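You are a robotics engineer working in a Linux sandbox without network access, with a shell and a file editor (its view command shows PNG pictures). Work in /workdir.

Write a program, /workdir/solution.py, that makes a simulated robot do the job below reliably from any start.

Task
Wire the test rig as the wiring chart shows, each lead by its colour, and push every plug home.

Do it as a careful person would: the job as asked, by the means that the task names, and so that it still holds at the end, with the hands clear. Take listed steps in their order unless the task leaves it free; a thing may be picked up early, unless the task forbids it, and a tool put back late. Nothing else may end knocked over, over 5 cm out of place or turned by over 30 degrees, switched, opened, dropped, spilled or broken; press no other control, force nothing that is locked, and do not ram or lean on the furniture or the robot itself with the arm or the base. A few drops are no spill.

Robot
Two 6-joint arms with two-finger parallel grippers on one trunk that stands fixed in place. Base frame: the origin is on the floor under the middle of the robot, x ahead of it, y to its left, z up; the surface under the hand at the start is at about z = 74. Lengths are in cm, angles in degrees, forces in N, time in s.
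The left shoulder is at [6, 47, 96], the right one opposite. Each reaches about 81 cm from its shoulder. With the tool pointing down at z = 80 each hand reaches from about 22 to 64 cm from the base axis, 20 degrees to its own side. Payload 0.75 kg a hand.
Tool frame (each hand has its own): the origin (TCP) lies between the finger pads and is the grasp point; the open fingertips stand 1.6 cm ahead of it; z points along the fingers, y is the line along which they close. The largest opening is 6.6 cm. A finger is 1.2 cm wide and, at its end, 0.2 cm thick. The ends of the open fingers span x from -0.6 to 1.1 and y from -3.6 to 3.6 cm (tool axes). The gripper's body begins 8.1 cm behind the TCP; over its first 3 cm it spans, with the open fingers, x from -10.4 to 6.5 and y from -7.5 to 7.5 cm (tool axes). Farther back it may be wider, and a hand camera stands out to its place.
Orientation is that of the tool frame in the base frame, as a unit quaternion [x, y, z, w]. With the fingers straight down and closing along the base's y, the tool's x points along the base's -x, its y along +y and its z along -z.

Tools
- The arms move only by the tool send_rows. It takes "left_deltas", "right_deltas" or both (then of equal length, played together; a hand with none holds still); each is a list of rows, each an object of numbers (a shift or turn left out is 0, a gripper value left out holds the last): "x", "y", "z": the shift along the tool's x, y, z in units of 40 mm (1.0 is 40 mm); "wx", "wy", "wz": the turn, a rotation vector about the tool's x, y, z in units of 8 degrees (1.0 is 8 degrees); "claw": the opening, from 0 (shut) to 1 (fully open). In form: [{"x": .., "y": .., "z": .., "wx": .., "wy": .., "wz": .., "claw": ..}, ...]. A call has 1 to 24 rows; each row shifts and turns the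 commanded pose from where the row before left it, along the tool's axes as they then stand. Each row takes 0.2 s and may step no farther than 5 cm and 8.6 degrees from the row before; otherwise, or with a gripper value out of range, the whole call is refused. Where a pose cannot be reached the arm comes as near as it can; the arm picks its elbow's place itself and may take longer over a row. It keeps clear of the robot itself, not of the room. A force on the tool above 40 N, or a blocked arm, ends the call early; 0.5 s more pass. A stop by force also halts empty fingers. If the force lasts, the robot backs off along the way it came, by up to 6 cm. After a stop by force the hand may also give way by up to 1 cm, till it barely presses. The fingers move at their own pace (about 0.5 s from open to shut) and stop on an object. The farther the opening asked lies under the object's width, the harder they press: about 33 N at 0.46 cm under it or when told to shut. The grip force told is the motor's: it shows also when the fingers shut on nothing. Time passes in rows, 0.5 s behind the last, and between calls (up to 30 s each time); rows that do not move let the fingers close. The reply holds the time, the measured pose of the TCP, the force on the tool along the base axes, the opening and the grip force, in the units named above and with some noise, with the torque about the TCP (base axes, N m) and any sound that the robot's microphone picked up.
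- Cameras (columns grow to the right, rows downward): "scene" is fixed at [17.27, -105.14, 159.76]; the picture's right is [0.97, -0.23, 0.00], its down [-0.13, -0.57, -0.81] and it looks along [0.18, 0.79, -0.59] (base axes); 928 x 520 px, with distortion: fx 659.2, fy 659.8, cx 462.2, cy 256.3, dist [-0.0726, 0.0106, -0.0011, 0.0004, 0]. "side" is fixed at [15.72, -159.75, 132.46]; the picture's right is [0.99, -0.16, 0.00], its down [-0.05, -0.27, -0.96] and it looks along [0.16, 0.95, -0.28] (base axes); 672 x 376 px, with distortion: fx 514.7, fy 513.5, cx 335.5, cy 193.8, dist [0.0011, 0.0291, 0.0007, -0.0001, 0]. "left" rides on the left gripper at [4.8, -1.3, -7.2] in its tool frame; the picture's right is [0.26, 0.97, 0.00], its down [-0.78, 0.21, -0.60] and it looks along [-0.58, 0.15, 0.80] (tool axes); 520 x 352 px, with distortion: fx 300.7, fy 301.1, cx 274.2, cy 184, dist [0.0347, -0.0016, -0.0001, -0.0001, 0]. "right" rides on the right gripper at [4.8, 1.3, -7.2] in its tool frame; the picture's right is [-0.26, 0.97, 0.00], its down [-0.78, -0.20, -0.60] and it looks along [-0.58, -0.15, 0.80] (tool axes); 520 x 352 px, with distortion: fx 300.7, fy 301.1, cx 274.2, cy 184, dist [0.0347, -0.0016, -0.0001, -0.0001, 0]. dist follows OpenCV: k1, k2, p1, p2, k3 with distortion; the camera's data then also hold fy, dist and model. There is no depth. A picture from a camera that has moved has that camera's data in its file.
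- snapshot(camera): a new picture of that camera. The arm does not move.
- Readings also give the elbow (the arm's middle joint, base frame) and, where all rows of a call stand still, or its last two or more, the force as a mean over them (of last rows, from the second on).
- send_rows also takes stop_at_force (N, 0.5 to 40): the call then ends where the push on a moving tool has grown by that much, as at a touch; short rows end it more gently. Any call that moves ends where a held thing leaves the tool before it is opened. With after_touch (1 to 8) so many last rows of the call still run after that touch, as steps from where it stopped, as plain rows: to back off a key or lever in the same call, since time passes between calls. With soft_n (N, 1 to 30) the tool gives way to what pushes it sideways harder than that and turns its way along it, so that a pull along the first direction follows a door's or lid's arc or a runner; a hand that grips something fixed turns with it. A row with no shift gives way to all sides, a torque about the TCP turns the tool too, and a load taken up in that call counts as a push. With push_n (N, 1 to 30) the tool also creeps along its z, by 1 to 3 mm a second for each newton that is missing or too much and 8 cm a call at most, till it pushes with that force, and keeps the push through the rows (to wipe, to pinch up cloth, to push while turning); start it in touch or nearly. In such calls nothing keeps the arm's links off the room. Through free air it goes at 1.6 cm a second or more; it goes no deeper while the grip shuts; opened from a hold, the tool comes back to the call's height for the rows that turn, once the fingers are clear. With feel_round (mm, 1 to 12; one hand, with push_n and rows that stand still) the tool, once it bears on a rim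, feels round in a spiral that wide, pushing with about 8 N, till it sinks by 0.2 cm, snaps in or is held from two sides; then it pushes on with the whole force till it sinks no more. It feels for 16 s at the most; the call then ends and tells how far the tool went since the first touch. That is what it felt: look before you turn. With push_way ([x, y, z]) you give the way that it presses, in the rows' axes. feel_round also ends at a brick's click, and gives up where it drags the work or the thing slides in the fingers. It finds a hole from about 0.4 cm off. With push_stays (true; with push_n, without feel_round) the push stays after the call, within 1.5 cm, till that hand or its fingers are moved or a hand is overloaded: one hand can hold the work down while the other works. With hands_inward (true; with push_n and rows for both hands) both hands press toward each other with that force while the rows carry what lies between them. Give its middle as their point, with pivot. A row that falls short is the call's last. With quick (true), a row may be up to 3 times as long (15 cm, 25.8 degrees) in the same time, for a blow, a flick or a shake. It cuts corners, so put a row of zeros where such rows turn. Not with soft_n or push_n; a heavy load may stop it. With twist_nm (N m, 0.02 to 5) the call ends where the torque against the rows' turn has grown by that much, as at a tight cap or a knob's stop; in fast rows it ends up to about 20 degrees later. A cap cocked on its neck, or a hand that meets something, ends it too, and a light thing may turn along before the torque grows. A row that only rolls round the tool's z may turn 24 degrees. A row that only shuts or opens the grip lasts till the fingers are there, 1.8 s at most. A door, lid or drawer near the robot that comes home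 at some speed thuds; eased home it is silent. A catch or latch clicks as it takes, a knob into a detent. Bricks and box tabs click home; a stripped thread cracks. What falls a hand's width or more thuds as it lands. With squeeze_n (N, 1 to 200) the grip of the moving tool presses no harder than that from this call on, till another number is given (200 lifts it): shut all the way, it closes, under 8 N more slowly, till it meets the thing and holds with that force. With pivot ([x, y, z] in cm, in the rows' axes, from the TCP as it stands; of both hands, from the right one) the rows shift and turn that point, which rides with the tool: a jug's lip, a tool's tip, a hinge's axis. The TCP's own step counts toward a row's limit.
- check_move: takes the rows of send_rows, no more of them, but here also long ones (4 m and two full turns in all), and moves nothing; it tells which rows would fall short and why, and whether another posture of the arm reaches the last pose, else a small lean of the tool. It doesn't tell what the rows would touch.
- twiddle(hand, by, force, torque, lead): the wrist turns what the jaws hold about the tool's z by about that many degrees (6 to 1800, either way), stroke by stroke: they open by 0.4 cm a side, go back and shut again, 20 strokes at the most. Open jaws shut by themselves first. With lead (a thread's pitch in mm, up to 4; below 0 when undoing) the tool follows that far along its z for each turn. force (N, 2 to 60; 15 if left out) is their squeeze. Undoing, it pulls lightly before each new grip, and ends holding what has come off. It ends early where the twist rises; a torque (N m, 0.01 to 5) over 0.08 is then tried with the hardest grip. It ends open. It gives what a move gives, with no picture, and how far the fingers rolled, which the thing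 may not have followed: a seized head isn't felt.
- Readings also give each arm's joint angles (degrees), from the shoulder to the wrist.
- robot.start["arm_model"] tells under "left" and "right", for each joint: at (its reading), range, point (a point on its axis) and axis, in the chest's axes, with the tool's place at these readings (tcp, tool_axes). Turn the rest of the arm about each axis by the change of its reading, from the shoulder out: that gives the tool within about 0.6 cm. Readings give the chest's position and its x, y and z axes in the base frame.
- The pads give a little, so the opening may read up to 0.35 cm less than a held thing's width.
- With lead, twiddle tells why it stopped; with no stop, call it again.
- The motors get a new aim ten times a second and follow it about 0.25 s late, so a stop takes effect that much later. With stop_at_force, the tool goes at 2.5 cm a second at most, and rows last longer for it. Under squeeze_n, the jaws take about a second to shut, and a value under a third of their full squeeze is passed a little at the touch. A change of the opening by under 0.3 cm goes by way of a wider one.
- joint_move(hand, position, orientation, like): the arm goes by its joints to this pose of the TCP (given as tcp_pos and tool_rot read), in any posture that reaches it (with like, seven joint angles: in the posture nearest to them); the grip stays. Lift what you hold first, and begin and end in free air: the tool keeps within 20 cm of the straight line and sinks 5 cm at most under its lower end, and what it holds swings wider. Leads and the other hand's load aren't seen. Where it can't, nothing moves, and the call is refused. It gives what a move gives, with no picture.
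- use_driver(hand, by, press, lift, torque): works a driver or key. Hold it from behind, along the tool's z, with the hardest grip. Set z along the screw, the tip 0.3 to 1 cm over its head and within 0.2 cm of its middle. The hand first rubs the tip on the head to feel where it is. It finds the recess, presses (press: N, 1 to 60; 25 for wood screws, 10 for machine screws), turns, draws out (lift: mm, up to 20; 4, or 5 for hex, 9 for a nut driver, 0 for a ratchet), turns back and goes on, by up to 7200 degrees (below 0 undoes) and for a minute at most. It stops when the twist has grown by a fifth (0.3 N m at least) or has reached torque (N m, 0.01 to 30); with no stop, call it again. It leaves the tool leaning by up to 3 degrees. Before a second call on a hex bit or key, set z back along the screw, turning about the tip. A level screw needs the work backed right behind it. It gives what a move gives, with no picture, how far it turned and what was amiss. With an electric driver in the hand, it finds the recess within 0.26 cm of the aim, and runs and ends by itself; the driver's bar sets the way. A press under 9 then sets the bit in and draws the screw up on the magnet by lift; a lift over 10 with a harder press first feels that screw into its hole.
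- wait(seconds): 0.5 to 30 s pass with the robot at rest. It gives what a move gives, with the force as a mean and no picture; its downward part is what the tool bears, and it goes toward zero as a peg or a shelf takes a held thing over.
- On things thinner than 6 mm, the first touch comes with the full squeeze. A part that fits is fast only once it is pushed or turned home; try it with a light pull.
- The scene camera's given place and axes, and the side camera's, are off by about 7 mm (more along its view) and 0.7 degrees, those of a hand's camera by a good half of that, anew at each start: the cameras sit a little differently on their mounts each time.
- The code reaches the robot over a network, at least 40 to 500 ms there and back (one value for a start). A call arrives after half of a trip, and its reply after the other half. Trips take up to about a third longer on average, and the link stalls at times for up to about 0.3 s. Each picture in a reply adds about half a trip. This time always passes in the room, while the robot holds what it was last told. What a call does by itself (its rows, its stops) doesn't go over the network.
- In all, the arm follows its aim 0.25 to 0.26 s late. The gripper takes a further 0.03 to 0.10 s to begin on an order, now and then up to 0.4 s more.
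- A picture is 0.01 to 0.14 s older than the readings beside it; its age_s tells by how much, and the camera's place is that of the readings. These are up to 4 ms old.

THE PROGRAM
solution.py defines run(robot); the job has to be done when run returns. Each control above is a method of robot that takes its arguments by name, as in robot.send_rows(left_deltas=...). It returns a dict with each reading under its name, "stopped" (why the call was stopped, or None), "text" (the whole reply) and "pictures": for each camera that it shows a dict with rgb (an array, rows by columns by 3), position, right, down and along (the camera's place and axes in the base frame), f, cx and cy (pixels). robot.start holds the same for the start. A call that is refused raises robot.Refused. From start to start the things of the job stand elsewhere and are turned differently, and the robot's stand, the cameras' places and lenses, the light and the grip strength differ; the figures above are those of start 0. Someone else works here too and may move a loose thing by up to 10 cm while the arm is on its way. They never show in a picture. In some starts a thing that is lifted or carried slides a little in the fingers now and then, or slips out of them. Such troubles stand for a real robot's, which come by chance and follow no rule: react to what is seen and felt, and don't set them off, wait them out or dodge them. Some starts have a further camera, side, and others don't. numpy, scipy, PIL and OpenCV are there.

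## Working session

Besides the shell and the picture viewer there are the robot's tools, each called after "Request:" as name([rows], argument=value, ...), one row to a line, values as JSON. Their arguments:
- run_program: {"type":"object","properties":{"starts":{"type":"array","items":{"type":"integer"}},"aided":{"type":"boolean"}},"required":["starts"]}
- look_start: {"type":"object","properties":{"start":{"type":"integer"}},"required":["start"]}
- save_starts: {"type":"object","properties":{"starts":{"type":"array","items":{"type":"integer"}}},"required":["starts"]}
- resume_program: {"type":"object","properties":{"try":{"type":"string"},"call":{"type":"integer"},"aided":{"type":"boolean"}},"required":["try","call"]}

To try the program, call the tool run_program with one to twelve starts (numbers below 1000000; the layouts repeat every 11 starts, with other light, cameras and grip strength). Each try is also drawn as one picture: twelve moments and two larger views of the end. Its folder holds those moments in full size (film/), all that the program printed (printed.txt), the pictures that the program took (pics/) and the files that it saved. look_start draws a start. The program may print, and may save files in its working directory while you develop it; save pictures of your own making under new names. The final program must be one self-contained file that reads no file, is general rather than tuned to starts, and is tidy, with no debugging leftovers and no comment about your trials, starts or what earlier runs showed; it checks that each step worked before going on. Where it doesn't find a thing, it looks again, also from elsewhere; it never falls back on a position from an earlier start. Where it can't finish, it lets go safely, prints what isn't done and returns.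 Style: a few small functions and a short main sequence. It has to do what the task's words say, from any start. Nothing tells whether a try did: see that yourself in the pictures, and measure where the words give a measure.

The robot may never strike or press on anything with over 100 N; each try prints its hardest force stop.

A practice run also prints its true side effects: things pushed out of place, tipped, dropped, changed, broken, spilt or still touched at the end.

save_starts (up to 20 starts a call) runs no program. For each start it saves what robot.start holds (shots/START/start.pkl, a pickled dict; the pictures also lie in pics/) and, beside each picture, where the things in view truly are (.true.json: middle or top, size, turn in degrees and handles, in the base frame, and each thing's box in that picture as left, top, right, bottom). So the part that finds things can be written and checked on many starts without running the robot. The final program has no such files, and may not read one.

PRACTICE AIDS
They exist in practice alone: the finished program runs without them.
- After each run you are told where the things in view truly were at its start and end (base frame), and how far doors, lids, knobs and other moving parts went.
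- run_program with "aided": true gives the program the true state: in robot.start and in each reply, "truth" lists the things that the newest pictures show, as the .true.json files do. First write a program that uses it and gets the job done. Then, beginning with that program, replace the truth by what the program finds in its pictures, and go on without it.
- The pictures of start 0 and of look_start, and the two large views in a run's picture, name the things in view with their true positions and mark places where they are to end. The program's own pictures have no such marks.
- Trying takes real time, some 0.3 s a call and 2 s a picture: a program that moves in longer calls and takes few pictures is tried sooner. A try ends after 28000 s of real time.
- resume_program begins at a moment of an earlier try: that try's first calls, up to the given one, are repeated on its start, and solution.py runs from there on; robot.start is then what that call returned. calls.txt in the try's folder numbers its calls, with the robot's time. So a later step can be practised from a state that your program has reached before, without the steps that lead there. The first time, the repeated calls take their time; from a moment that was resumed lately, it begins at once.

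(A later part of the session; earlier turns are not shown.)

```bash
cd /workdir && ls && wc -l src/*.py && cat src/a_head.py src/c_arm.py
```

```text
__pycache__
ba.pkl
ba.py
base.py
build.py
cal1.pkl
cal1.py
cal2.py
cal3.py
cal4.pkl
cal4.py
cams7.pkl
devnote.py
devrec.py
dv.py
e1.py
e2.py
e3.py
fing.py
fing2.py
fr.py
mk.sh
mm.py
mont.py
pics
pl1.py
plugs.pkl
rigfit.py
rl.py
runs
shots
solution.py
src
start0
t_ch.py
t_chart.py
t_cmd.py
t_crop.py
t_dims.py
t_plug.py
t_q.py
t_reg.py
t_side.py
v
x1.py
x2.py
x3.py
x4.py
x5.py
xc.py
   99 src/a_head.py
  266 src/b2_plugs.py
  191 src/b_view.py
  230 src/c_arm.py
  417 src/d_job.py
 1203 total
"""Wires the test rig as its wiring chart shows.

Each hand calibrates itself against the rig's sockets, so all work is planned in the rig's
frame: the origin is on the table under the controller's middle socket, x points into the
sockets, y to the left and z up. Lengths are in cm. Poses are 4x4 matrices. A plug's frame
sits in the middle of its body, with x towards its nose.
"""
from collections import Counter, namedtuple
from copy import copy

import cv2
import numpy as np
from scipy.spatial.transform import Rotation

TABLE_Z = 74.0

# The make of the rig: each device's middle, width, height, face colour and kinds of socket.
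GREY, YELLOW, WHITE = (115, 118, 120), (205, 165, 20), (205, 203, 198)
BLACK, BLUE, STEEL = (42, 43, 47), (28, 75, 150), (150, 152, 156)
DEVICES = [
    ("SUPPLY", 37.96, 9.47, 7.47, GREY, ("dc", "dc")),
    ("SCANNER", 26.45, 9.18, 6.25, YELLOW, ("dc", "net")),
    ("CAMERA", 16.70, 5.86, 6.25, WHITE, ("usb",)),
    ("CONTROLLER", 0.0, 23.0, 8.12, BLACK, ("dc", "net", "usb", "usb", "net")),
    ("FORCE", -16.70, 5.85, 6.25, BLUE, ("usb",)),
    ("DRIVE", -26.41, 9.08, 9.27, BLACK, ("net", "jack")),
    ("STOP", -36.32, 6.30, 6.25, YELLOW, ("jack",)),
]
SOCKET_PITCH, SOCKET_Z, PLATE = 4.4, 3.04, (2.85, 2.46)
Socket = namedtuple("Socket", "name kind y")
SOCKETS = [Socket(f"{name} socket {i + 1}", kind, middle + SOCKET_PITCH * ((len(kinds) - 1) / 2 - i))
           for name, middle, _, _, _, kinds in DEVICES for i, kind in enumerate(kinds)]

# The make of the plugs: the body's width and height, the nose's length, the hole's width and height.
Make = namedtuple("Make", "width height nose hole")
MAKES = {
    "dc": Make(1.3, 1.3, 1.0, (0.63, 0.63)),
    "jack": Make(1.2, 1.2, 1.4, (0.42, 0.42)),
    "usb": Make(1.8, 1.2, 1.0, (1.34, 0.57)),
    "net": Make(1.6, 1.4, 1.4, (1.31, 0.91)),
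}
BODY, RELIEF, ROUNDING = 2.8, 1.0, 0.22
HUES = {"red": 0, "orange": 25, "yellow": 51, "green": 130, "blue": 215, "purple": 268}
COLOURS = [*HUES, "white"]


# ---------------------------------------------------------------- geometry

def pose(rotation=np.eye(3), position=(0, 0, 0)):
    matrix = np.eye(4)
    matrix[:3, :3], matrix[:3, 3] = rotation, position
    return matrix


def shift(x=0.0, y=0.0, z=0.0):
    return pose(position=(x, y, z))


def turn(axis, degrees):
    return pose(Rotation.from_euler(axis, degrees, degrees=True).as_matrix())


def nudge(step):
    """The pose for a rotation vector followed by a shift."""
    return pose(cv2.Rodrigues(np.array(step[:3], float))[0], step[3:])


def step_between(start, end):
    """The rotation vector and shift that lead from one pose to another, in the first one's axes."""
    change = np.linalg.solve(start, end)
    return np.r_[Rotation.from_matrix(change[:3, :3]).as_rotvec(), change[:3, 3]]


def carry(frame, points):
    return np.asarray(points, float) @ frame[:3, :3].T + frame[:3, 3]


def unit(vectors):
    return vectors / (np.linalg.norm(vectors, axis=-1, keepdims=True) + 1e-9)


def heading(frame):
    return np.degrees(np.arctan2(frame[1, 0], frame[0, 0]))


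def spread(degrees, centimetres):
    """The covariance of a pose step from its standard deviations."""
    return np.diag(np.r_[np.radians(np.broadcast_to(degrees, 3)), np.broadcast_to(centimetres, 3)] ** 2)


def derivative(function, at, delta=1e-4):
    base = function(at)
    return np.stack([(function(at + delta * axis) - base) / delta for axis in np.eye(len(at))], -1)


def tool_pose(position, yaw=0.0, tilt=0.0):
    """Fingers down, leaning forward by tilt, with the hand's camera behind them."""
    return shift(*position) @ turn("z", yaw) @ turn("y", 180 - tilt)


# ---------------------------------------------------------------- the arms

JOINTS = [0, 1, 3, 4, 5, 6]
FRICTION_PLAY = np.radians([0.17, 0.85, 0.52, 0.2, 0.26, 0.25])
# What a hand has to learn: its joints' offsets, its camera's mount and where the rig stands.
CALIBRATION_SPREAD = np.r_[np.radians([1.2, 0.8, 0.6, 4.0, 1.8, 2.5]), np.radians([0.35] * 3), [0.35] * 3,
                           np.radians([0.15, 0.15, 2.0]), 4.0, 4.0, 0.25]
VIEW_SLACK = spread(0.08, 0.03)
FULL_OPENING, TRAVEL_HEIGHT = 6.6, 9.0


class Mishap(Exception):
    """A step didn't work out."""


class Arm:
    """One arm, moved in the rig's frame and corrected by what its camera sees."""

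    def __init__(self, robot, side):
        self.robot, self.side = robot, side
        self.sign = 1 if side == "left" else -1
        model = robot.start["arm_model"][side]
        chest = pose(np.array(robot.start["chest axes"]).T, robot.start["chest position"])
        self.pivots = carry(chest, model["point"])[JOINTS]
        self.axes = unit(np.array(model["axis"])[JOINTS]) @ chest[:3, :3].T
        self.rest = np.radians(model["at"])[JOINTS]
        self.limits = np.radians(model["range"])[JOINTS]
        self.rest_pose = chest @ pose(Rotation.from_matrix(np.array(model["tool_axes"]).T).as_matrix(), model["tcp"])
        self.read(robot.start)
        self.aim = self.joints
        camera = View(robot.start["pictures"][side], self.joints, self.opening).reported
        self.mount = np.linalg.solve(self.reported, camera)
        self.forget()

    def forget(self):
        self.calibration = np.zeros(18)
        self.covariance = np.diag(CALIBRATION_SPREAD ** 2)
        self.rig_guess = shift(54, 4, TABLE_Z)

    def read(self, reply):
        side = self.side
        self.reply = reply
        self.reported = pose(Rotation.from_quat(reply[side + "_tool_rot"]).as_matrix(), reply[side + "_tcp_pos"])
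        self.joints = np.radians(reply[side + "_joint angles"])[JOINTS]
        self.opening = reply[side + "_gripper_width"]
        self.force = np.array(reply[side + "_force"])

    # Kinematics

    def chain(self, joints):
        """The tool's pose in the base frame, and how each joint turns and shifts it along its own axes."""
        frame, pivots, axes = np.eye(4), [], []
        for pivot, axis, angle in zip(self.pivots, self.axes, joints - self.rest):
            pivots.append(carry(frame, pivot))
            axes.append(frame[:3, :3] @ axis)
            rotation = cv2.Rodrigues(axis * angle)[0]
            frame = frame @ pose(rotation, pivot - rotation @ pivot)
        tool, axes = frame @ self.rest_pose, np.array(axes)
        return tool, np.c_[axes @ tool[:3, :3], np.cross(axes, tool[:3, 3] - pivots) @ tool[:3, :3]].T

    def correction(self, joints, calibration):
        """Takes a pose as reported at these joint readings to the true one in the rig's frame."""
        rig = self.rig_guess @ nudge(calibration[12:])
        return np.linalg.solve(rig, self.chain(joints + calibration[:6])[0]) @ np.linalg.inv(self.chain(joints)[0])

    @property
    def tool(self):
        return self.correction(self.joints, self.calibration) @ self.reported

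    def tool_in_camera(self, calibration=None):
        calibration = self.calibration if calibration is None else calibration
        return np.linalg.inv(self.mount @ nudge(calibration[6:12]))

    def camera(self, view, calibration):
        return self.correction(view.joints, calibration) @ view.reported @ nudge(calibration[6:12])

    def solve(self, target):
        """The joint readings for a true tool pose, elbow up; one that is too far off is drawn nearer."""
        goal = self.rig_guess @ nudge(self.calibration[12:]) @ target
        wrist = carry(goal, np.linalg.solve(self.rest_pose, np.r_[self.pivots[4], 1])[:3])
        shoulder, elbow, rest_wrist = self.pivots[[1, 2, 4]]
        upper, fore = np.linalg.norm(elbow - shoulder), np.linalg.norm(rest_wrist - elbow)

        def posture(point):
            dx, dy, dz = point - shoulder
            length = np.sqrt(dx * dx + dy * dy + dz * dz)
            lift = np.arccos(np.clip((upper ** 2 + length ** 2 - fore ** 2) / (2 * upper * length), -1, 1))
            bend = np.arccos(np.clip((upper ** 2 + fore ** 2 - length ** 2) / (2 * upper * fore), -1, 1))
            return np.array([-self.sign * np.arctan2(dy, dx), -np.arcsin(dz / length) - lift, bend * -1])

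        excess = unit(wrist - shoulder) * max(np.linalg.norm(wrist - shoulder) - (upper + fore - 0.8), 0)
        goal, wrist = shift(*-excess) @ goal, wrist - excess
        joints = np.r_[self.rest[:3] + posture(wrist) - posture(rest_wrist), 0, 0, 0]
        basis = self.rest_pose[:3, :3]
        straight = self.chain(joints)[0][:3, :3]
        roll, pitch = self.chain(joints)[1][:3, 3], self.chain(joints)[1][:3, 4]
        frame = np.c_[pitch, np.cross(roll, pitch), roll]
        angles = Rotation.from_matrix(frame.T @ straight.T @ goal[:3, :3] @ frame).as_euler("ZXZ")
        joints[3:] = angles * (1, 1, np.sign(self.chain(joints)[1][:3, 5] @ roll))
        for _ in range(3):
            tool, slope = self.chain(joints)
            joints += np.linalg.solve(slope.T @ slope + 1e-4 * np.eye(6), slope.T @ step_between(tool, goal))
        return joints - self.calibration[:6]

    def margin(self, target):
        """How far a pose stays from the joints' ends, a stretched elbow and a straight wrist, in degrees."""
        joints = self.solve(target)
        room = np.minimum(joints - self.limits[:, 0], self.limits[:, 1] - joints).min()
        return min(np.degrees(room), np.degrees(joints[2]) - 25, np.degrees(joints[4]) - 10)

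    # Motion

    def send(self, rows, may_stop=False, **options):
        for first in range(0, len(rows), 24):
            self.read(self.robot.send_rows(**{self.side + "_deltas": rows[first:first + 24]}, **options))
            if self.reply["stopped"]:
                break
        joints = self.solve(self.tool)
        restarted = self.reply["stopped"] or "commanded pose is now" in self.reply["text"]
        self.aim = joints if restarted else joints + np.clip(self.aim - joints, -FRICTION_PLAY, FRICTION_PLAY)
        if self.reply["stopped"] and not may_stop:
            raise Mishap(self.reply["stopped"])

    def move(self, *targets, pace=3.0, claw=None, **options):
        """Goes straight through true tool poses, taking up each joint's friction as it reverses."""
        path, start = [], self.tool
        for target in targets:
            step = step_between(start, target)
            count = int(max(np.linalg.norm(step[3:]) / pace, np.degrees(np.linalg.norm(step[:3])) / 6.5)) + 1
            path += [start @ nudge(step * (i + 1) / count) for i in range(count)]
            start = target
        joints, aims = self.solve(self.tool), [self.aim]
        for point in path:
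            wanted = self.solve(point)
            lead = np.where(abs(wanted - joints) > np.radians(0.04), np.sign(wanted - joints) * FRICTION_PLAY,
                            aims[-1] - joints)
            if len(aims) == 1 and abs(joints + lead - self.aim).max() > np.radians(0.3):
                aims.append(joints + lead)
            joints = wanted
            aims.append(joints + lead)
        commands = [self.chain(aim)[0] for aim in aims]
        rows = [row for pair in zip(commands, commands[1:]) for row in rows_for(step_between(*pair))]
        if claw is not None:
            rows[0]["claw"] = claw
        self.aim = aims[-1]
        self.send(rows, **options)

    def travel(self, target, **options):
        """Goes to a pose by way of free air, above the plugs and back from the rig."""
        ends = self.tool, target
        raised = [shift(min(-6.5 - end[0, 3], 0), 0, max(TRAVEL_HEIGHT - end[2, 3], 0)) @ end for end in ends]
        self.move(*(raised if distance(*ends) > 4 else []), target, pace=4, **options)

    def grip(self, opening):
        self.send([{"claw": float(np.clip(opening / FULL_OPENING, 0, 1))}])

    def push(self, force, **options):
        """Pushes towards the rig; tells whether something snapped in."""
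        way = [float(part) for part in self.tool[0, :3]]
        self.send([{"x": 0.0}] * 6, may_stop=True, push_n=force, push_way=way, **options)
        return "snap" in self.reply["text"].partition("heard")[2]

    # Looking

    def picture(self):
        view = View(self.robot.snapshot(camera=self.side)["pictures"][self.side], self.joints, self.opening)
        view.pose = self.camera(view, self.calibration)
        return view

    def learn(self, predict, measured, information):
        """Updates the calibration from a measured pose that predict() derives from it."""
        start = estimate = self.calibration
        for _ in range(3):
            slope = derivative(lambda trial: step_between(measured, predict(trial)), estimate)
            error = step_between(measured, predict(estimate)) + slope @ (start - estimate)
            doubt = slope @ self.covariance @ slope.T + np.linalg.inv(information + 1e-4 * np.eye(6))
            gain = self.covariance @ slope.T @ np.linalg.inv(doubt)
            estimate = start - gain @ error
        self.calibration, self.covariance = estimate, self.covariance - gain @ slope @ self.covariance

    def learn_mount(self, views):
        """Finds how the camera sits from the outline of the open fingers."""
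        view = View(views[0].picture, views[0].joints, views[0].opening)
        backdrop = np.percentile([other.rgb.mean(2) for other in views], 75, axis=0)
        image = (100 * np.log(backdrop + 60)).astype(np.float32)
        outline = finger_outline(view.opening)
        fit = fit_outline(view, image, self.tool_in_camera(), lambda _: outline, spread(0.35, 0.5),
                          (30, 24, 16, 10, 6, 3, 3))
        if fit.share > 0.6:
            self.learn(self.tool_in_camera, fit.pose, fit.information)
        return fit.share > 0.6

    def register(self, view):
        """Matches the rig's sockets in a view, learns from it and places the view; tells whether it did."""
        def predict(calibration):
            return np.linalg.inv(self.camera(view, calibration))

        guess = predict(self.calibration)
        view.pose = np.linalg.inv(guess)
        slope = derivative(lambda trial: step_between(guess, predict(trial)), self.calibration)
        lever = derivative(lambda step: step_between(guess, nudge(step) @ guess), np.zeros(6))
        slack = lever @ VIEW_SLACK @ lever.T
        covariance = slope @ self.covariance @ slope.T + slack
        seen = RIG.points[view.sees(view.project(RIG.points))]
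        if len(seen) < 30:
            return False
        wander = derivative(lambda step: view.pixels(guess @ nudge(step), seen), np.zeros(6))
        doubt = np.sqrt(np.median(np.einsum("nij,jk,nik->n", wander, covariance, wander)))
        guesses = [guess] if doubt < 3 else rig_guesses(view, guess, covariance, int(min(3 * doubt, 200)))
        fits = [fit_outline(view, view.rgb, start, lambda _: RIG, covariance, (7, 4, 3, 2)) for start in guesses]
        fit = max(fits, key=lambda each: each.agreeing)
        note("reg", round(doubt, 1), fit.agreeing, round(fit.share, 2), np.round(view.pose[:3, 3] - np.linalg.inv(fit.pose)[:3, 3], 2), quiet=fit.share > 0.6)
        if fit.agreeing < 30 or fit.share < 0.5:
            return False
        self.learn(predict, fit.pose, np.linalg.inv(np.linalg.inv(fit.information + 1e-4 * np.eye(6)) + slack))
        view.pose = self.camera(view, self.calibration)
        return True

    def past_fingers(self, view):
        return view.without(self.tool_in_camera(), finger_solids(view.opening))


def rows_for(step):
    """Rows of send_rows for one step of the commanded pose."""
    count = int(max(np.linalg.norm(step[3:]) / 4.6, np.degrees(np.linalg.norm(step[:3])) / 8.2)) + 1
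    part = step / count
    values = np.r_[np.degrees(part[:3]) / 8, part[3:] / 4]
    return [dict(zip(("wx", "wy", "wz", "x", "y", "z"), map(float, values))) for _ in range(count)]
```

```bash
cd /workdir && cat src/d_job.py
```

```text
# ---------------------------------------------------------------- what is known

class Job:
    """The wiring, the sockets that are done, and where the loose plugs were last seen."""

    def __init__(self, robot):
        self.arms = [Arm(robot, "left"), Arm(robot, "right")]
        self.wiring, self.done, self.plugs, self.views = {}, set(), [], []
        self.setbacks, self.parked = Counter(), set()

    def open_sockets(self, colour=None):
        return [socket for socket, wanted in self.wiring.items() if socket not in self.done and colour in (None, wanted)]

    def loose(self, colour):
        return [plug for plug in self.plugs if plug.colour == colour]

    def unseen(self):
        """The open sockets of leads that have a plug unaccounted for."""
        return [socket for socket in self.open_sockets()
                if len(self.loose(self.wiring[socket])) < len(self.open_sockets(self.wiring[socket]))]

    def park(self, arm):
        if arm not in self.parked:
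            arm.travel(tool_pose((-24, 38 * arm.sign, 22)))
            self.parked.add(arm)

    def go(self, arm, target, **options):
        """Takes one arm somewhere, with the other out of its way."""
        for other in self.arms:
            if other is not arm:
                self.park(other)
        self.parked.discard(arm)
        arm.travel(target, **options)

    def look(self, arm):
        """Takes a picture, refines the arm's calibration and notes where the loose plugs are."""
        picture = arm.picture()
        picture.maps = colour_maps(arm.past_fingers(picture))
        seats = [carry(seated(socket), plug_hull(socket.kind)) for socket in self.done]
        view = arm.past_fingers(picture).without(np.linalg.inv(picture.pose), seats)
        arm.register(view)
        picture.pose = view.pose
        if arm.opening > FULL_OPENING - 0.5:
            self.views = [view] + self.views[:19]
            for colour, kind in {self.wiring[socket]: socket.kind for socket in self.open_sockets()}.items():
                self.remember(view, colour, find_plugs(view, colour, kind))
        return picture

    def remember(self, view, colour, found):
        kept = [old for old in self.loose(colour) if all(distance(old.pose, new.pose) > 2.2 for new in found)
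                and not shows_well(view, carry(old.pose, plug_hull(old.kind))).all()]
        ranked = sorted(found + kept, key=lambda plug: -plug.quality - 0.25 * (plug.view is view))
        self.plugs = [plug for plug in self.plugs if plug.colour != colour] + ranked[:len(self.open_sockets(colour))]

    def clutter(self, points):
        """How likely each point is taken by a lead, from the newest views that show it."""
        taken = np.full(points.shape[:-1], 0.3)
        for view in reversed(self.views):
            taken = np.where(shows_well(view, points), any_lead(view, points), taken)
        return taken


def plug_hull(kind):
    return np.r_[body_corners(kind), [(-BODY / 2 - RELIEF, y, z) for y in (-0.3, 0.3) for z in (-0.3, 0.3)]]


def shows_well(view, points):
    sight = view.pose[:3, 3] - points
    return view.sees(view.project(points)) & (np.hypot(sight[..., 0], sight[..., 1]) < 1.1 * sight[..., 2])


def any_lead(view, points):
    pixels = view.project(points)
    return np.max([sample(values, pixels) for values in view.maps.values()], axis=0) > 0.6


# ---------------------------------------------------------------- getting to know the place

def calibrate(job, arm):
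    """Lets a hand learn its errors from its own fingers and from the rig's sockets."""
    for lean in (0, 8, -8):
        arm.forget()
        pictures = []
        for x, y, z, yaw, tilt in ((-16, 15, 12, -10, 20), (-13, 21, 9, -10, 28), (-16, 28, 12, 10, 12), (-13, 34, 9, 10, 16)):
            job.go(arm, tool_pose((x, y * arm.sign, z), yaw, tilt + lean), claw=1.0)
            pictures.append(arm.picture())
        mounted = arm.learn_mount(pictures)
        if sum(arm.register(arm.past_fingers(picture)) for picture in pictures) >= 3 and mounted:
            return
    raise Mishap(f"the {arm.side} hand's camera doesn't make out the rig")


def read_chart(job):
    """Reads the colour for each socket from the chart, from more places until it makes sense."""
    votes = {socket: Counter() for socket in SOCKETS}
    for arm in reversed(job.arms):
        for yaw in (-15, 0, -30):
            job.go(arm, tool_pose((-16, 6 * arm.sign, 24), yaw * arm.sign, 66))
            for socket, colour in zip(SOCKETS, symbol_colours(arm.past_fingers(arm.picture()))):
                votes[socket].update([colour] if colour else [])
            wiring = {socket: max(tally, key=tally.get) for socket, tally in votes.items() if tally}
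            pairs = Counter((colour, socket.kind) for socket, colour in wiring.items())
            note("chart", list(wiring.values()))
            if len(wiring) == len(SOCKETS) and set(pairs.values()) == {2} and len(pairs) == len(set(wiring.values())):
                return wiring
    raise Mishap("the wiring chart can't be read")


def survey(job, turned):
    """Looks over the table, near the sockets that lack a plug first, until all loose plugs are known."""
    posts = [(arm, x, y * arm.sign) for arm in job.arms for x in (-13, -22) for y in (8, 24, 40)]
    while posts and job.unseen():
        post = min(posts, key=lambda each: min(abs(each[2] - socket.y) for socket in job.unseen()) - each[1]
                   + 15 * (each[0] in job.parked))
        posts.remove(post)
        arm, x, y = post
        job.go(arm, tool_pose((x, y, 16), turned - 10 * arm.sign, 4), claw=1.0)
        job.look(arm)
    note("survey", [(p.colour, np.round(p.pose[:2, 3], 1).tolist(), round(heading(p.pose)), round(float(p.quality), 2)) for p in job.plugs])


# ---------------------------------------------------------------- planning

# A grip's place along the plug, the tool's lean, and whether the hand faces the plug's nose.
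Grip = namedtuple("Grip", "along tilt facing")
Plan = namedtuple("Plan", "cost plug socket arm grip direct")
TILTS = (16, 12, 21, 26, 31, 35, 39, 42)
HOVER, SPARE = 4.5, 1.1
HAND = np.array([(x, y, -8.1) for x, half in ((-10.4, 2.5), (-2.5, 7.5), (2.5, 7.5), (6.5, 3.5)) for y in (-half, 0, half)])


def grasp_pose(plug_pose, grip, above=0.0):
    """The tool's pose with the fingertips just over the table, on both sides of a lying plug."""
    sine, cosine = np.sin(np.radians(grip.tilt)), np.cos(np.radians(grip.tilt))
    x, y, _ = carry(plug_pose, (grip.along, 0, 0))
    stance = shift(x, y, above) @ turn("z", heading(plug_pose) + 180 * grip.facing)
    return stance @ tool_pose((0.3 * cosine - 1.45 * sine, 0, TIP_Z * cosine + TIP_BACK * sine + 0.22), 0, grip.tilt)


def usual_hold(kind, grip):
    """A plug's pose in the tool's frame after an exact grasp."""
    lying = shift(z=MAKES[kind].height / 2)
    return np.linalg.solve(grasp_pose(lying, grip), lying)


def fits(job, arm, tool, opening):
    """Whether the arm reaches a pose, with its hand clear of the devices and of the plugs in them."""
    points = carry(tool, np.concatenate([HAND, *finger_solids(opening)]))
    x, y, z = points.T
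    for (_, middle, width, height, _, _) in DEVICES:
        if ((x > -0.15) & (abs(y - middle) < width / 2 + 1) & (z < height + 1.4)).any():
            return False
    for socket in job.done:
        if ((x > -BODY - RELIEF - 0.3) & (abs(y - socket.y) < 1.3) & (abs(z - SOCKET_Z) < 1.3)).any():
            return False
    return abs(heading(tool @ turn("y", 180))) < 112 and arm.margin(tool) > 3


def can_grasp(job, arm, plug_pose, kind, grip):
    return (fits(job, arm, grasp_pose(plug_pose, grip), MAKES[kind].width + SPARE)
            and fits(job, arm, grasp_pose(plug_pose, grip, HOVER), MAKES[kind].width + SPARE))


def can_insert(job, arm, socket, hold):
    return fits(job, arm, seated(socket, -0.2) @ np.linalg.inv(hold), MAKES[socket.kind].width)


def crowding(plug, along):
    """The share of the fingertips' landing places that other leads take up."""
    side = MAKES[plug.kind].width / 2
    points = np.array([(along + x, way * (side + y), z) for x in np.linspace(-0.7, 0.7, 5) for way in (1, -1)
                       for y in (0.2, 0.45, 0.7, 0.9) for z in (-0.4, 0.3)])
    points = points[beside_body(points, np.linalg.solve(plug.pose, plug.view.pose)[:3, 3], plug.kind, 0.14)]
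    return any_lead(plug.view, carry(plug.pose, points)).mean()


def direct_grip(job, plug_pose, socket, along):
    """An arm and a grip that can take a plug from this pose right into the socket, or None."""
    arms = sorted(job.arms, key=lambda arm: -arm.sign * (plug_pose[1, 3] + socket.y))
    for tilt in TILTS:
        grip = Grip(along, tilt, False)
        for arm in arms:
            if (arm.sign * socket.y > -13 and can_insert(job, arm, socket, usual_hold(socket.kind, grip))
                    and can_grasp(job, arm, plug_pose, socket.kind, grip)):
                return arm, grip
    return None


def any_grip(job, plug, along):
    """An arm and a grip that can at least pick a plug up, to lay it down better, or None."""
    for facing in (False, True):
        for tilt in (26, 16, 8, 34):
            for arm in sorted(job.arms, key=lambda arm: -arm.sign * plug.pose[1, 3]):
                if can_grasp(job, arm, plug.pose, plug.kind, Grip(along, tilt, facing)):
                    return arm, Grip(along, tilt, facing)
    return None


def socket_for(job, plug):
    """The plug's socket; the two ends of a lead keep their order from left to right."""
    sockets = job.open_sockets(plug.colour)
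    ends = [other.pose[1, 3] for other in job.loose(plug.colour)]
    if len(ends) < 2:
        return min(sockets, key=lambda socket: abs(socket.y - plug.pose[1, 3]))
    return sockets[0] if plug.pose[1, 3] >= max(ends) else sockets[-1]


def nuisance(job, plug, socket):
    """How much plugging this in now would get in the way of the plugs that still lie about."""
    y, cost = plug.pose[1, 3], 0.0
    for other in job.plugs:
        if other is not plug:
            x, side = other.pose[:2, 3]
            cost += np.interp(abs(side - socket.y), (2, 4.5), (1, 0)) * np.interp(x, (-12, -5), (0.3, 2.5))
            cost += 1.5 * (other.colour == plug.colour and min(y, socket.y) < side < max(y, socket.y))
    return cost + 0.02 * abs(socket.y - y) - 0.05 * plug.pose[0, 3]


def plan_for(job, plug):
    """The best way to get on with a plug, or None."""
    socket = socket_for(job, plug)
    cost = nuisance(job, plug, socket) + 1.5 * job.setbacks[plug.colour] - (len(job.open_sockets(plug.colour)) == 1)
    places = sorted((12 * crowding(plug, along) + extra, along) for along, extra in ((-0.4, 0), (-0.8, 0.3), (0.1, 0.4)))
    for direct in (True, False):
        for extra, along in places:
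            way = direct_grip(job, plug.pose, socket, along) if direct else any_grip(job, plug, along)
            if way:
                return Plan(cost + extra + (not direct), plug, socket, *way, direct)
    return None


def best_plan(job):
    plans = [plan for plan in (plan_for(job, plug) for plug in job.plugs) if plan]
    return min(plans, key=lambda plan: plan.cost + 0.4 * (plan.arm in job.parked), default=None)


def free_place(job, plan, grip):
    """A clear place to lay a held plug down, from which it can be taken to its socket."""
    plug, arm = plan.plug, plan.arm
    yaws = [np.copysign(75, heading(plug.pose))] if grip.facing else (0, -25, 25)
    places = np.array([shift(x, y, 0.6) @ turn("z", yaw) for x in range(-21, -7, 2) for y in range(-44, 48, 2) for yaw in yaws])
    around = np.array([(x, y, -0.3) for x in np.arange(-3.5, 3.1, 0.4) for y in np.arange(-2.4, 2.5, 0.4)])
    taken = job.clutter(np.array([carry(place, around) for place in places])).mean(1)
    costs = 25 * taken + [0.05 * distance(place, plug.pose) + 0.005 * abs(heading(place)) for place in places]
    anchors = [seated(socket) for socket in job.done if job.wiring[socket] == plug.colour]
    for place in places[np.argsort(costs)]:
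        if (all(distance(place, anchor) < 30 for anchor in anchors) and can_grasp(job, arm, place, plug.kind, grip)
                and all(direct_grip(job, shift(1.5, side) @ place, plan.socket, -0.4) for side in (-2.5, 2.5))):
            return place
    return plug.pose


# ---------------------------------------------------------------- handling the plugs

def close_look(job, plan):
    """Hovers over the plug and plans afresh from there; gives None if another plug had better go first."""
    for _ in range(3):
        job.go(plan.arm, grasp_pose(plan.plug.pose, plan.grip, HOVER), claw=1.0)
        job.look(plan.arm)
        job.plugs = [plug for plug in job.plugs if plug is not plan.plug]
        seen = [plug for plug in job.loose(plan.plug.colour) if plug.view is job.views[0]]
        plug = min(seen, key=lambda each: distance(each.pose, plan.plug.pose), default=None)
        fresh = plug and plan_for(job, plug)
        note("close", plug and (np.round(plug.pose[:3, 3], 2), round(heading(plug.pose)), round(plug.quality, 2)), fresh and (round(fresh.cost, 2), fresh.grip, fresh.direct, crowding(plug, fresh.grip.along)))
        if not fresh or fresh.cost > plan.cost + 1:
            return None
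        step = step_between(plan.arm.tool, grasp_pose(plug.pose, fresh.grip, HOVER))
        if fresh.arm is plan.arm and np.linalg.norm(step[3:]) < 2 and np.linalg.norm(step[:3]) < 0.35:
            return fresh
        plan = fresh
    return None


def pick(job, plan):
    """Grips a plug and lifts it; gives its pose in the tool's frame."""
    arm, plug, width = plan.arm, plan.plug, MAKES[plan.plug.kind].width
    job.plugs = [other for other in job.plugs if other is not plug]
    arm.grip(width + SPARE)
    for above in (2.0, 0.9, 0.0):
        arm.move(grasp_pose(plug.pose, plan.grip, above), pace=1.5)
    goal = grasp_pose(plug.pose, plan.grip)
    note("down", arm.tool[:3, 3] - goal[:3, 3], arm.force)
    if arm.tool[2, 3] - goal[2, 3] > 0.45:
        raise Mishap("a finger came down on something")
    hold = usual_hold(plug.kind, plan.grip)
    hold[[0, 2], 3] = np.linalg.solve(arm.tool, plug.pose)[[0, 2], 3]
    arm.grip(0)
    note("grip", arm.opening, width)
    if arm.opening < 0.25:
        raise Mishap("the fingers shut on nothing")
    return hold


def check_hold(job, arm, plug, hold):
    """Looks how the plug sits between the fingers now; gives None if it doesn't sit well."""
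    camera = arm.tool_in_camera()
    view = job.look(arm).without(camera, finger_solids(arm.opening, [-arm.sign])[:1], 2)
    found = held_plug(view, plug, camera @ hold)
    if found is not None:
        change = step_between(camera @ hold, found)
        note("hold", np.degrees(change[:3]), change[3:], arm.opening)
    if found is None or not -0.3 < arm.opening - MAKES[plug.kind].width < 0.1:
        return None
    return np.linalg.solve(camera, found)


def plug_in(job, plan, hold):
    """Brings a held plug to its socket and pushes it home; tells whether it snapped in."""
    arm, socket, nose = plan.arm, plan.socket, MAKES[plan.socket.kind].nose
    for width in (4, 6, 7):
        arm.travel(seated(socket, nose + 3.0, 2.5) @ np.linalg.inv(hold))
        hold = check_hold(job, arm, plan.plug, hold)
        if hold is None or not can_insert(job, arm, socket, hold):
            return False
        for gap, above in ((1.6, 0.7), (0.8, 0.25), (0.25, 0.05)):
            arm.move(seated(socket, nose + gap, above) @ np.linalg.inv(hold), pace=1.3)
        note("front", step_between(seated(socket, nose + 0.25), arm.tool @ hold)[3:])
        snapped = arm.push(15, feel_round=width)
        note("push", snapped, step_between(seated(socket), arm.tool @ hold)[3:], extra(arm.reply))
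        if not snapped and (arm.tool @ hold)[0, 3] > -BODY / 2 - nose / 2:
            snapped = arm.push(25)
            note("push2", snapped, step_between(seated(socket), arm.tool @ hold)[3:], extra(arm.reply))
        if snapped:
            return True
        arm.move(shift(-nose - 0.8) @ arm.tool, pace=1)
    return False


def let_go(arm):
    """Opens the fingers just enough and takes them up and away."""
    arm.grip(arm.opening + 1.4)
    arm.move(shift(-0.5, 0, 2.5) @ arm.tool, shift(-1.5, 0, 5) @ arm.tool, pace=1.5)
    arm.grip(FULL_OPENING)


def lay_down(job, plan):
    place = free_place(job, plan, plan.grip)
    note("lay", place[:2, 3], heading(place))
    plan.arm.travel(grasp_pose(place, plan.grip, 3))
    plan.arm.move(grasp_pose(place, plan.grip, 0.25), pace=1.5)
    let_go(plan.arm)


def carry_out(job, plan):
    """Takes a plug to its socket, or else lays it down where the next try is easier."""
    hold = pick(job, plan)
    if plan.direct and plug_in(job, plan, hold):
        job.done.add(plan.socket)
        let_go(plan.arm)
        seated_plug(plan.arm.past_fingers(job.look(plan.arm)), plan.socket, plan.plug.colour)
    else:
        job.setbacks[plan.plug.colour] += plan.direct
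        lay_down(job, plan)
        job.look(plan.arm)


def recover(arm):
    """Puts down whatever the hand holds and gets it clear."""
    for step in (put_down, let_go):
        try:
            step(arm)
        except Mishap:
            pass


def put_down(arm):
    tool = arm.tool
    if 0.25 < arm.opening < 2.4 and tool[2, 3] > 3 and arm.reply[arm.side + "_grip_force"] > 10:
        back = shift(min(-9 - tool[0, 3], 0)) @ tool
        arm.move(back, shift(z=2.6 - tool[2, 3]) @ back, pace=1.5)


def wire_up(job):
    for step in range(30):
        if job.unseen():
            survey(job, (0, 20, -20)[step % 3])
        if not job.open_sockets():
            return
        plan = best_plan(job)
        if plan:
            note("PLAN", step, plan.plug.colour, plan.socket.name, plan.arm.side, plan.grip, plan.direct, round(plan.cost, 2), np.round(plan.plug.pose[:2, 3], 1), round(heading(plan.plug.pose)))
            try:
                fresh = close_look(job, plan)
                if fresh:
                    carry_out(job, fresh)
                else:
                    job.setbacks[plan.plug.colour] += 0.3
            except Mishap as mishap:
                print(f"Trouble with the {plan.plug.colour} lead: {mishap}")
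                job.setbacks[plan.plug.colour] += 1
                for arm in job.arms:
                    if arm not in job.parked:
                        recover(arm)
                        job.look(arm)
        elif step > 3 and job.setbacks[None] > 2:
            return
        else:
            job.setbacks[None] += 1
            job.plugs = []


def run(robot):
    job = Job(robot)
    try:
        for arm in job.arms:
            calibrate(job, arm)
        job.wiring = read_chart(job)
        wire_up(job)
    except Mishap as mishap:
        print("Stopped:", mishap)
    for arm in job.arms:
        job.park(arm)
    for socket in SOCKETS:
        if socket not in job.done:
            print("Not wired:", socket.name)
```

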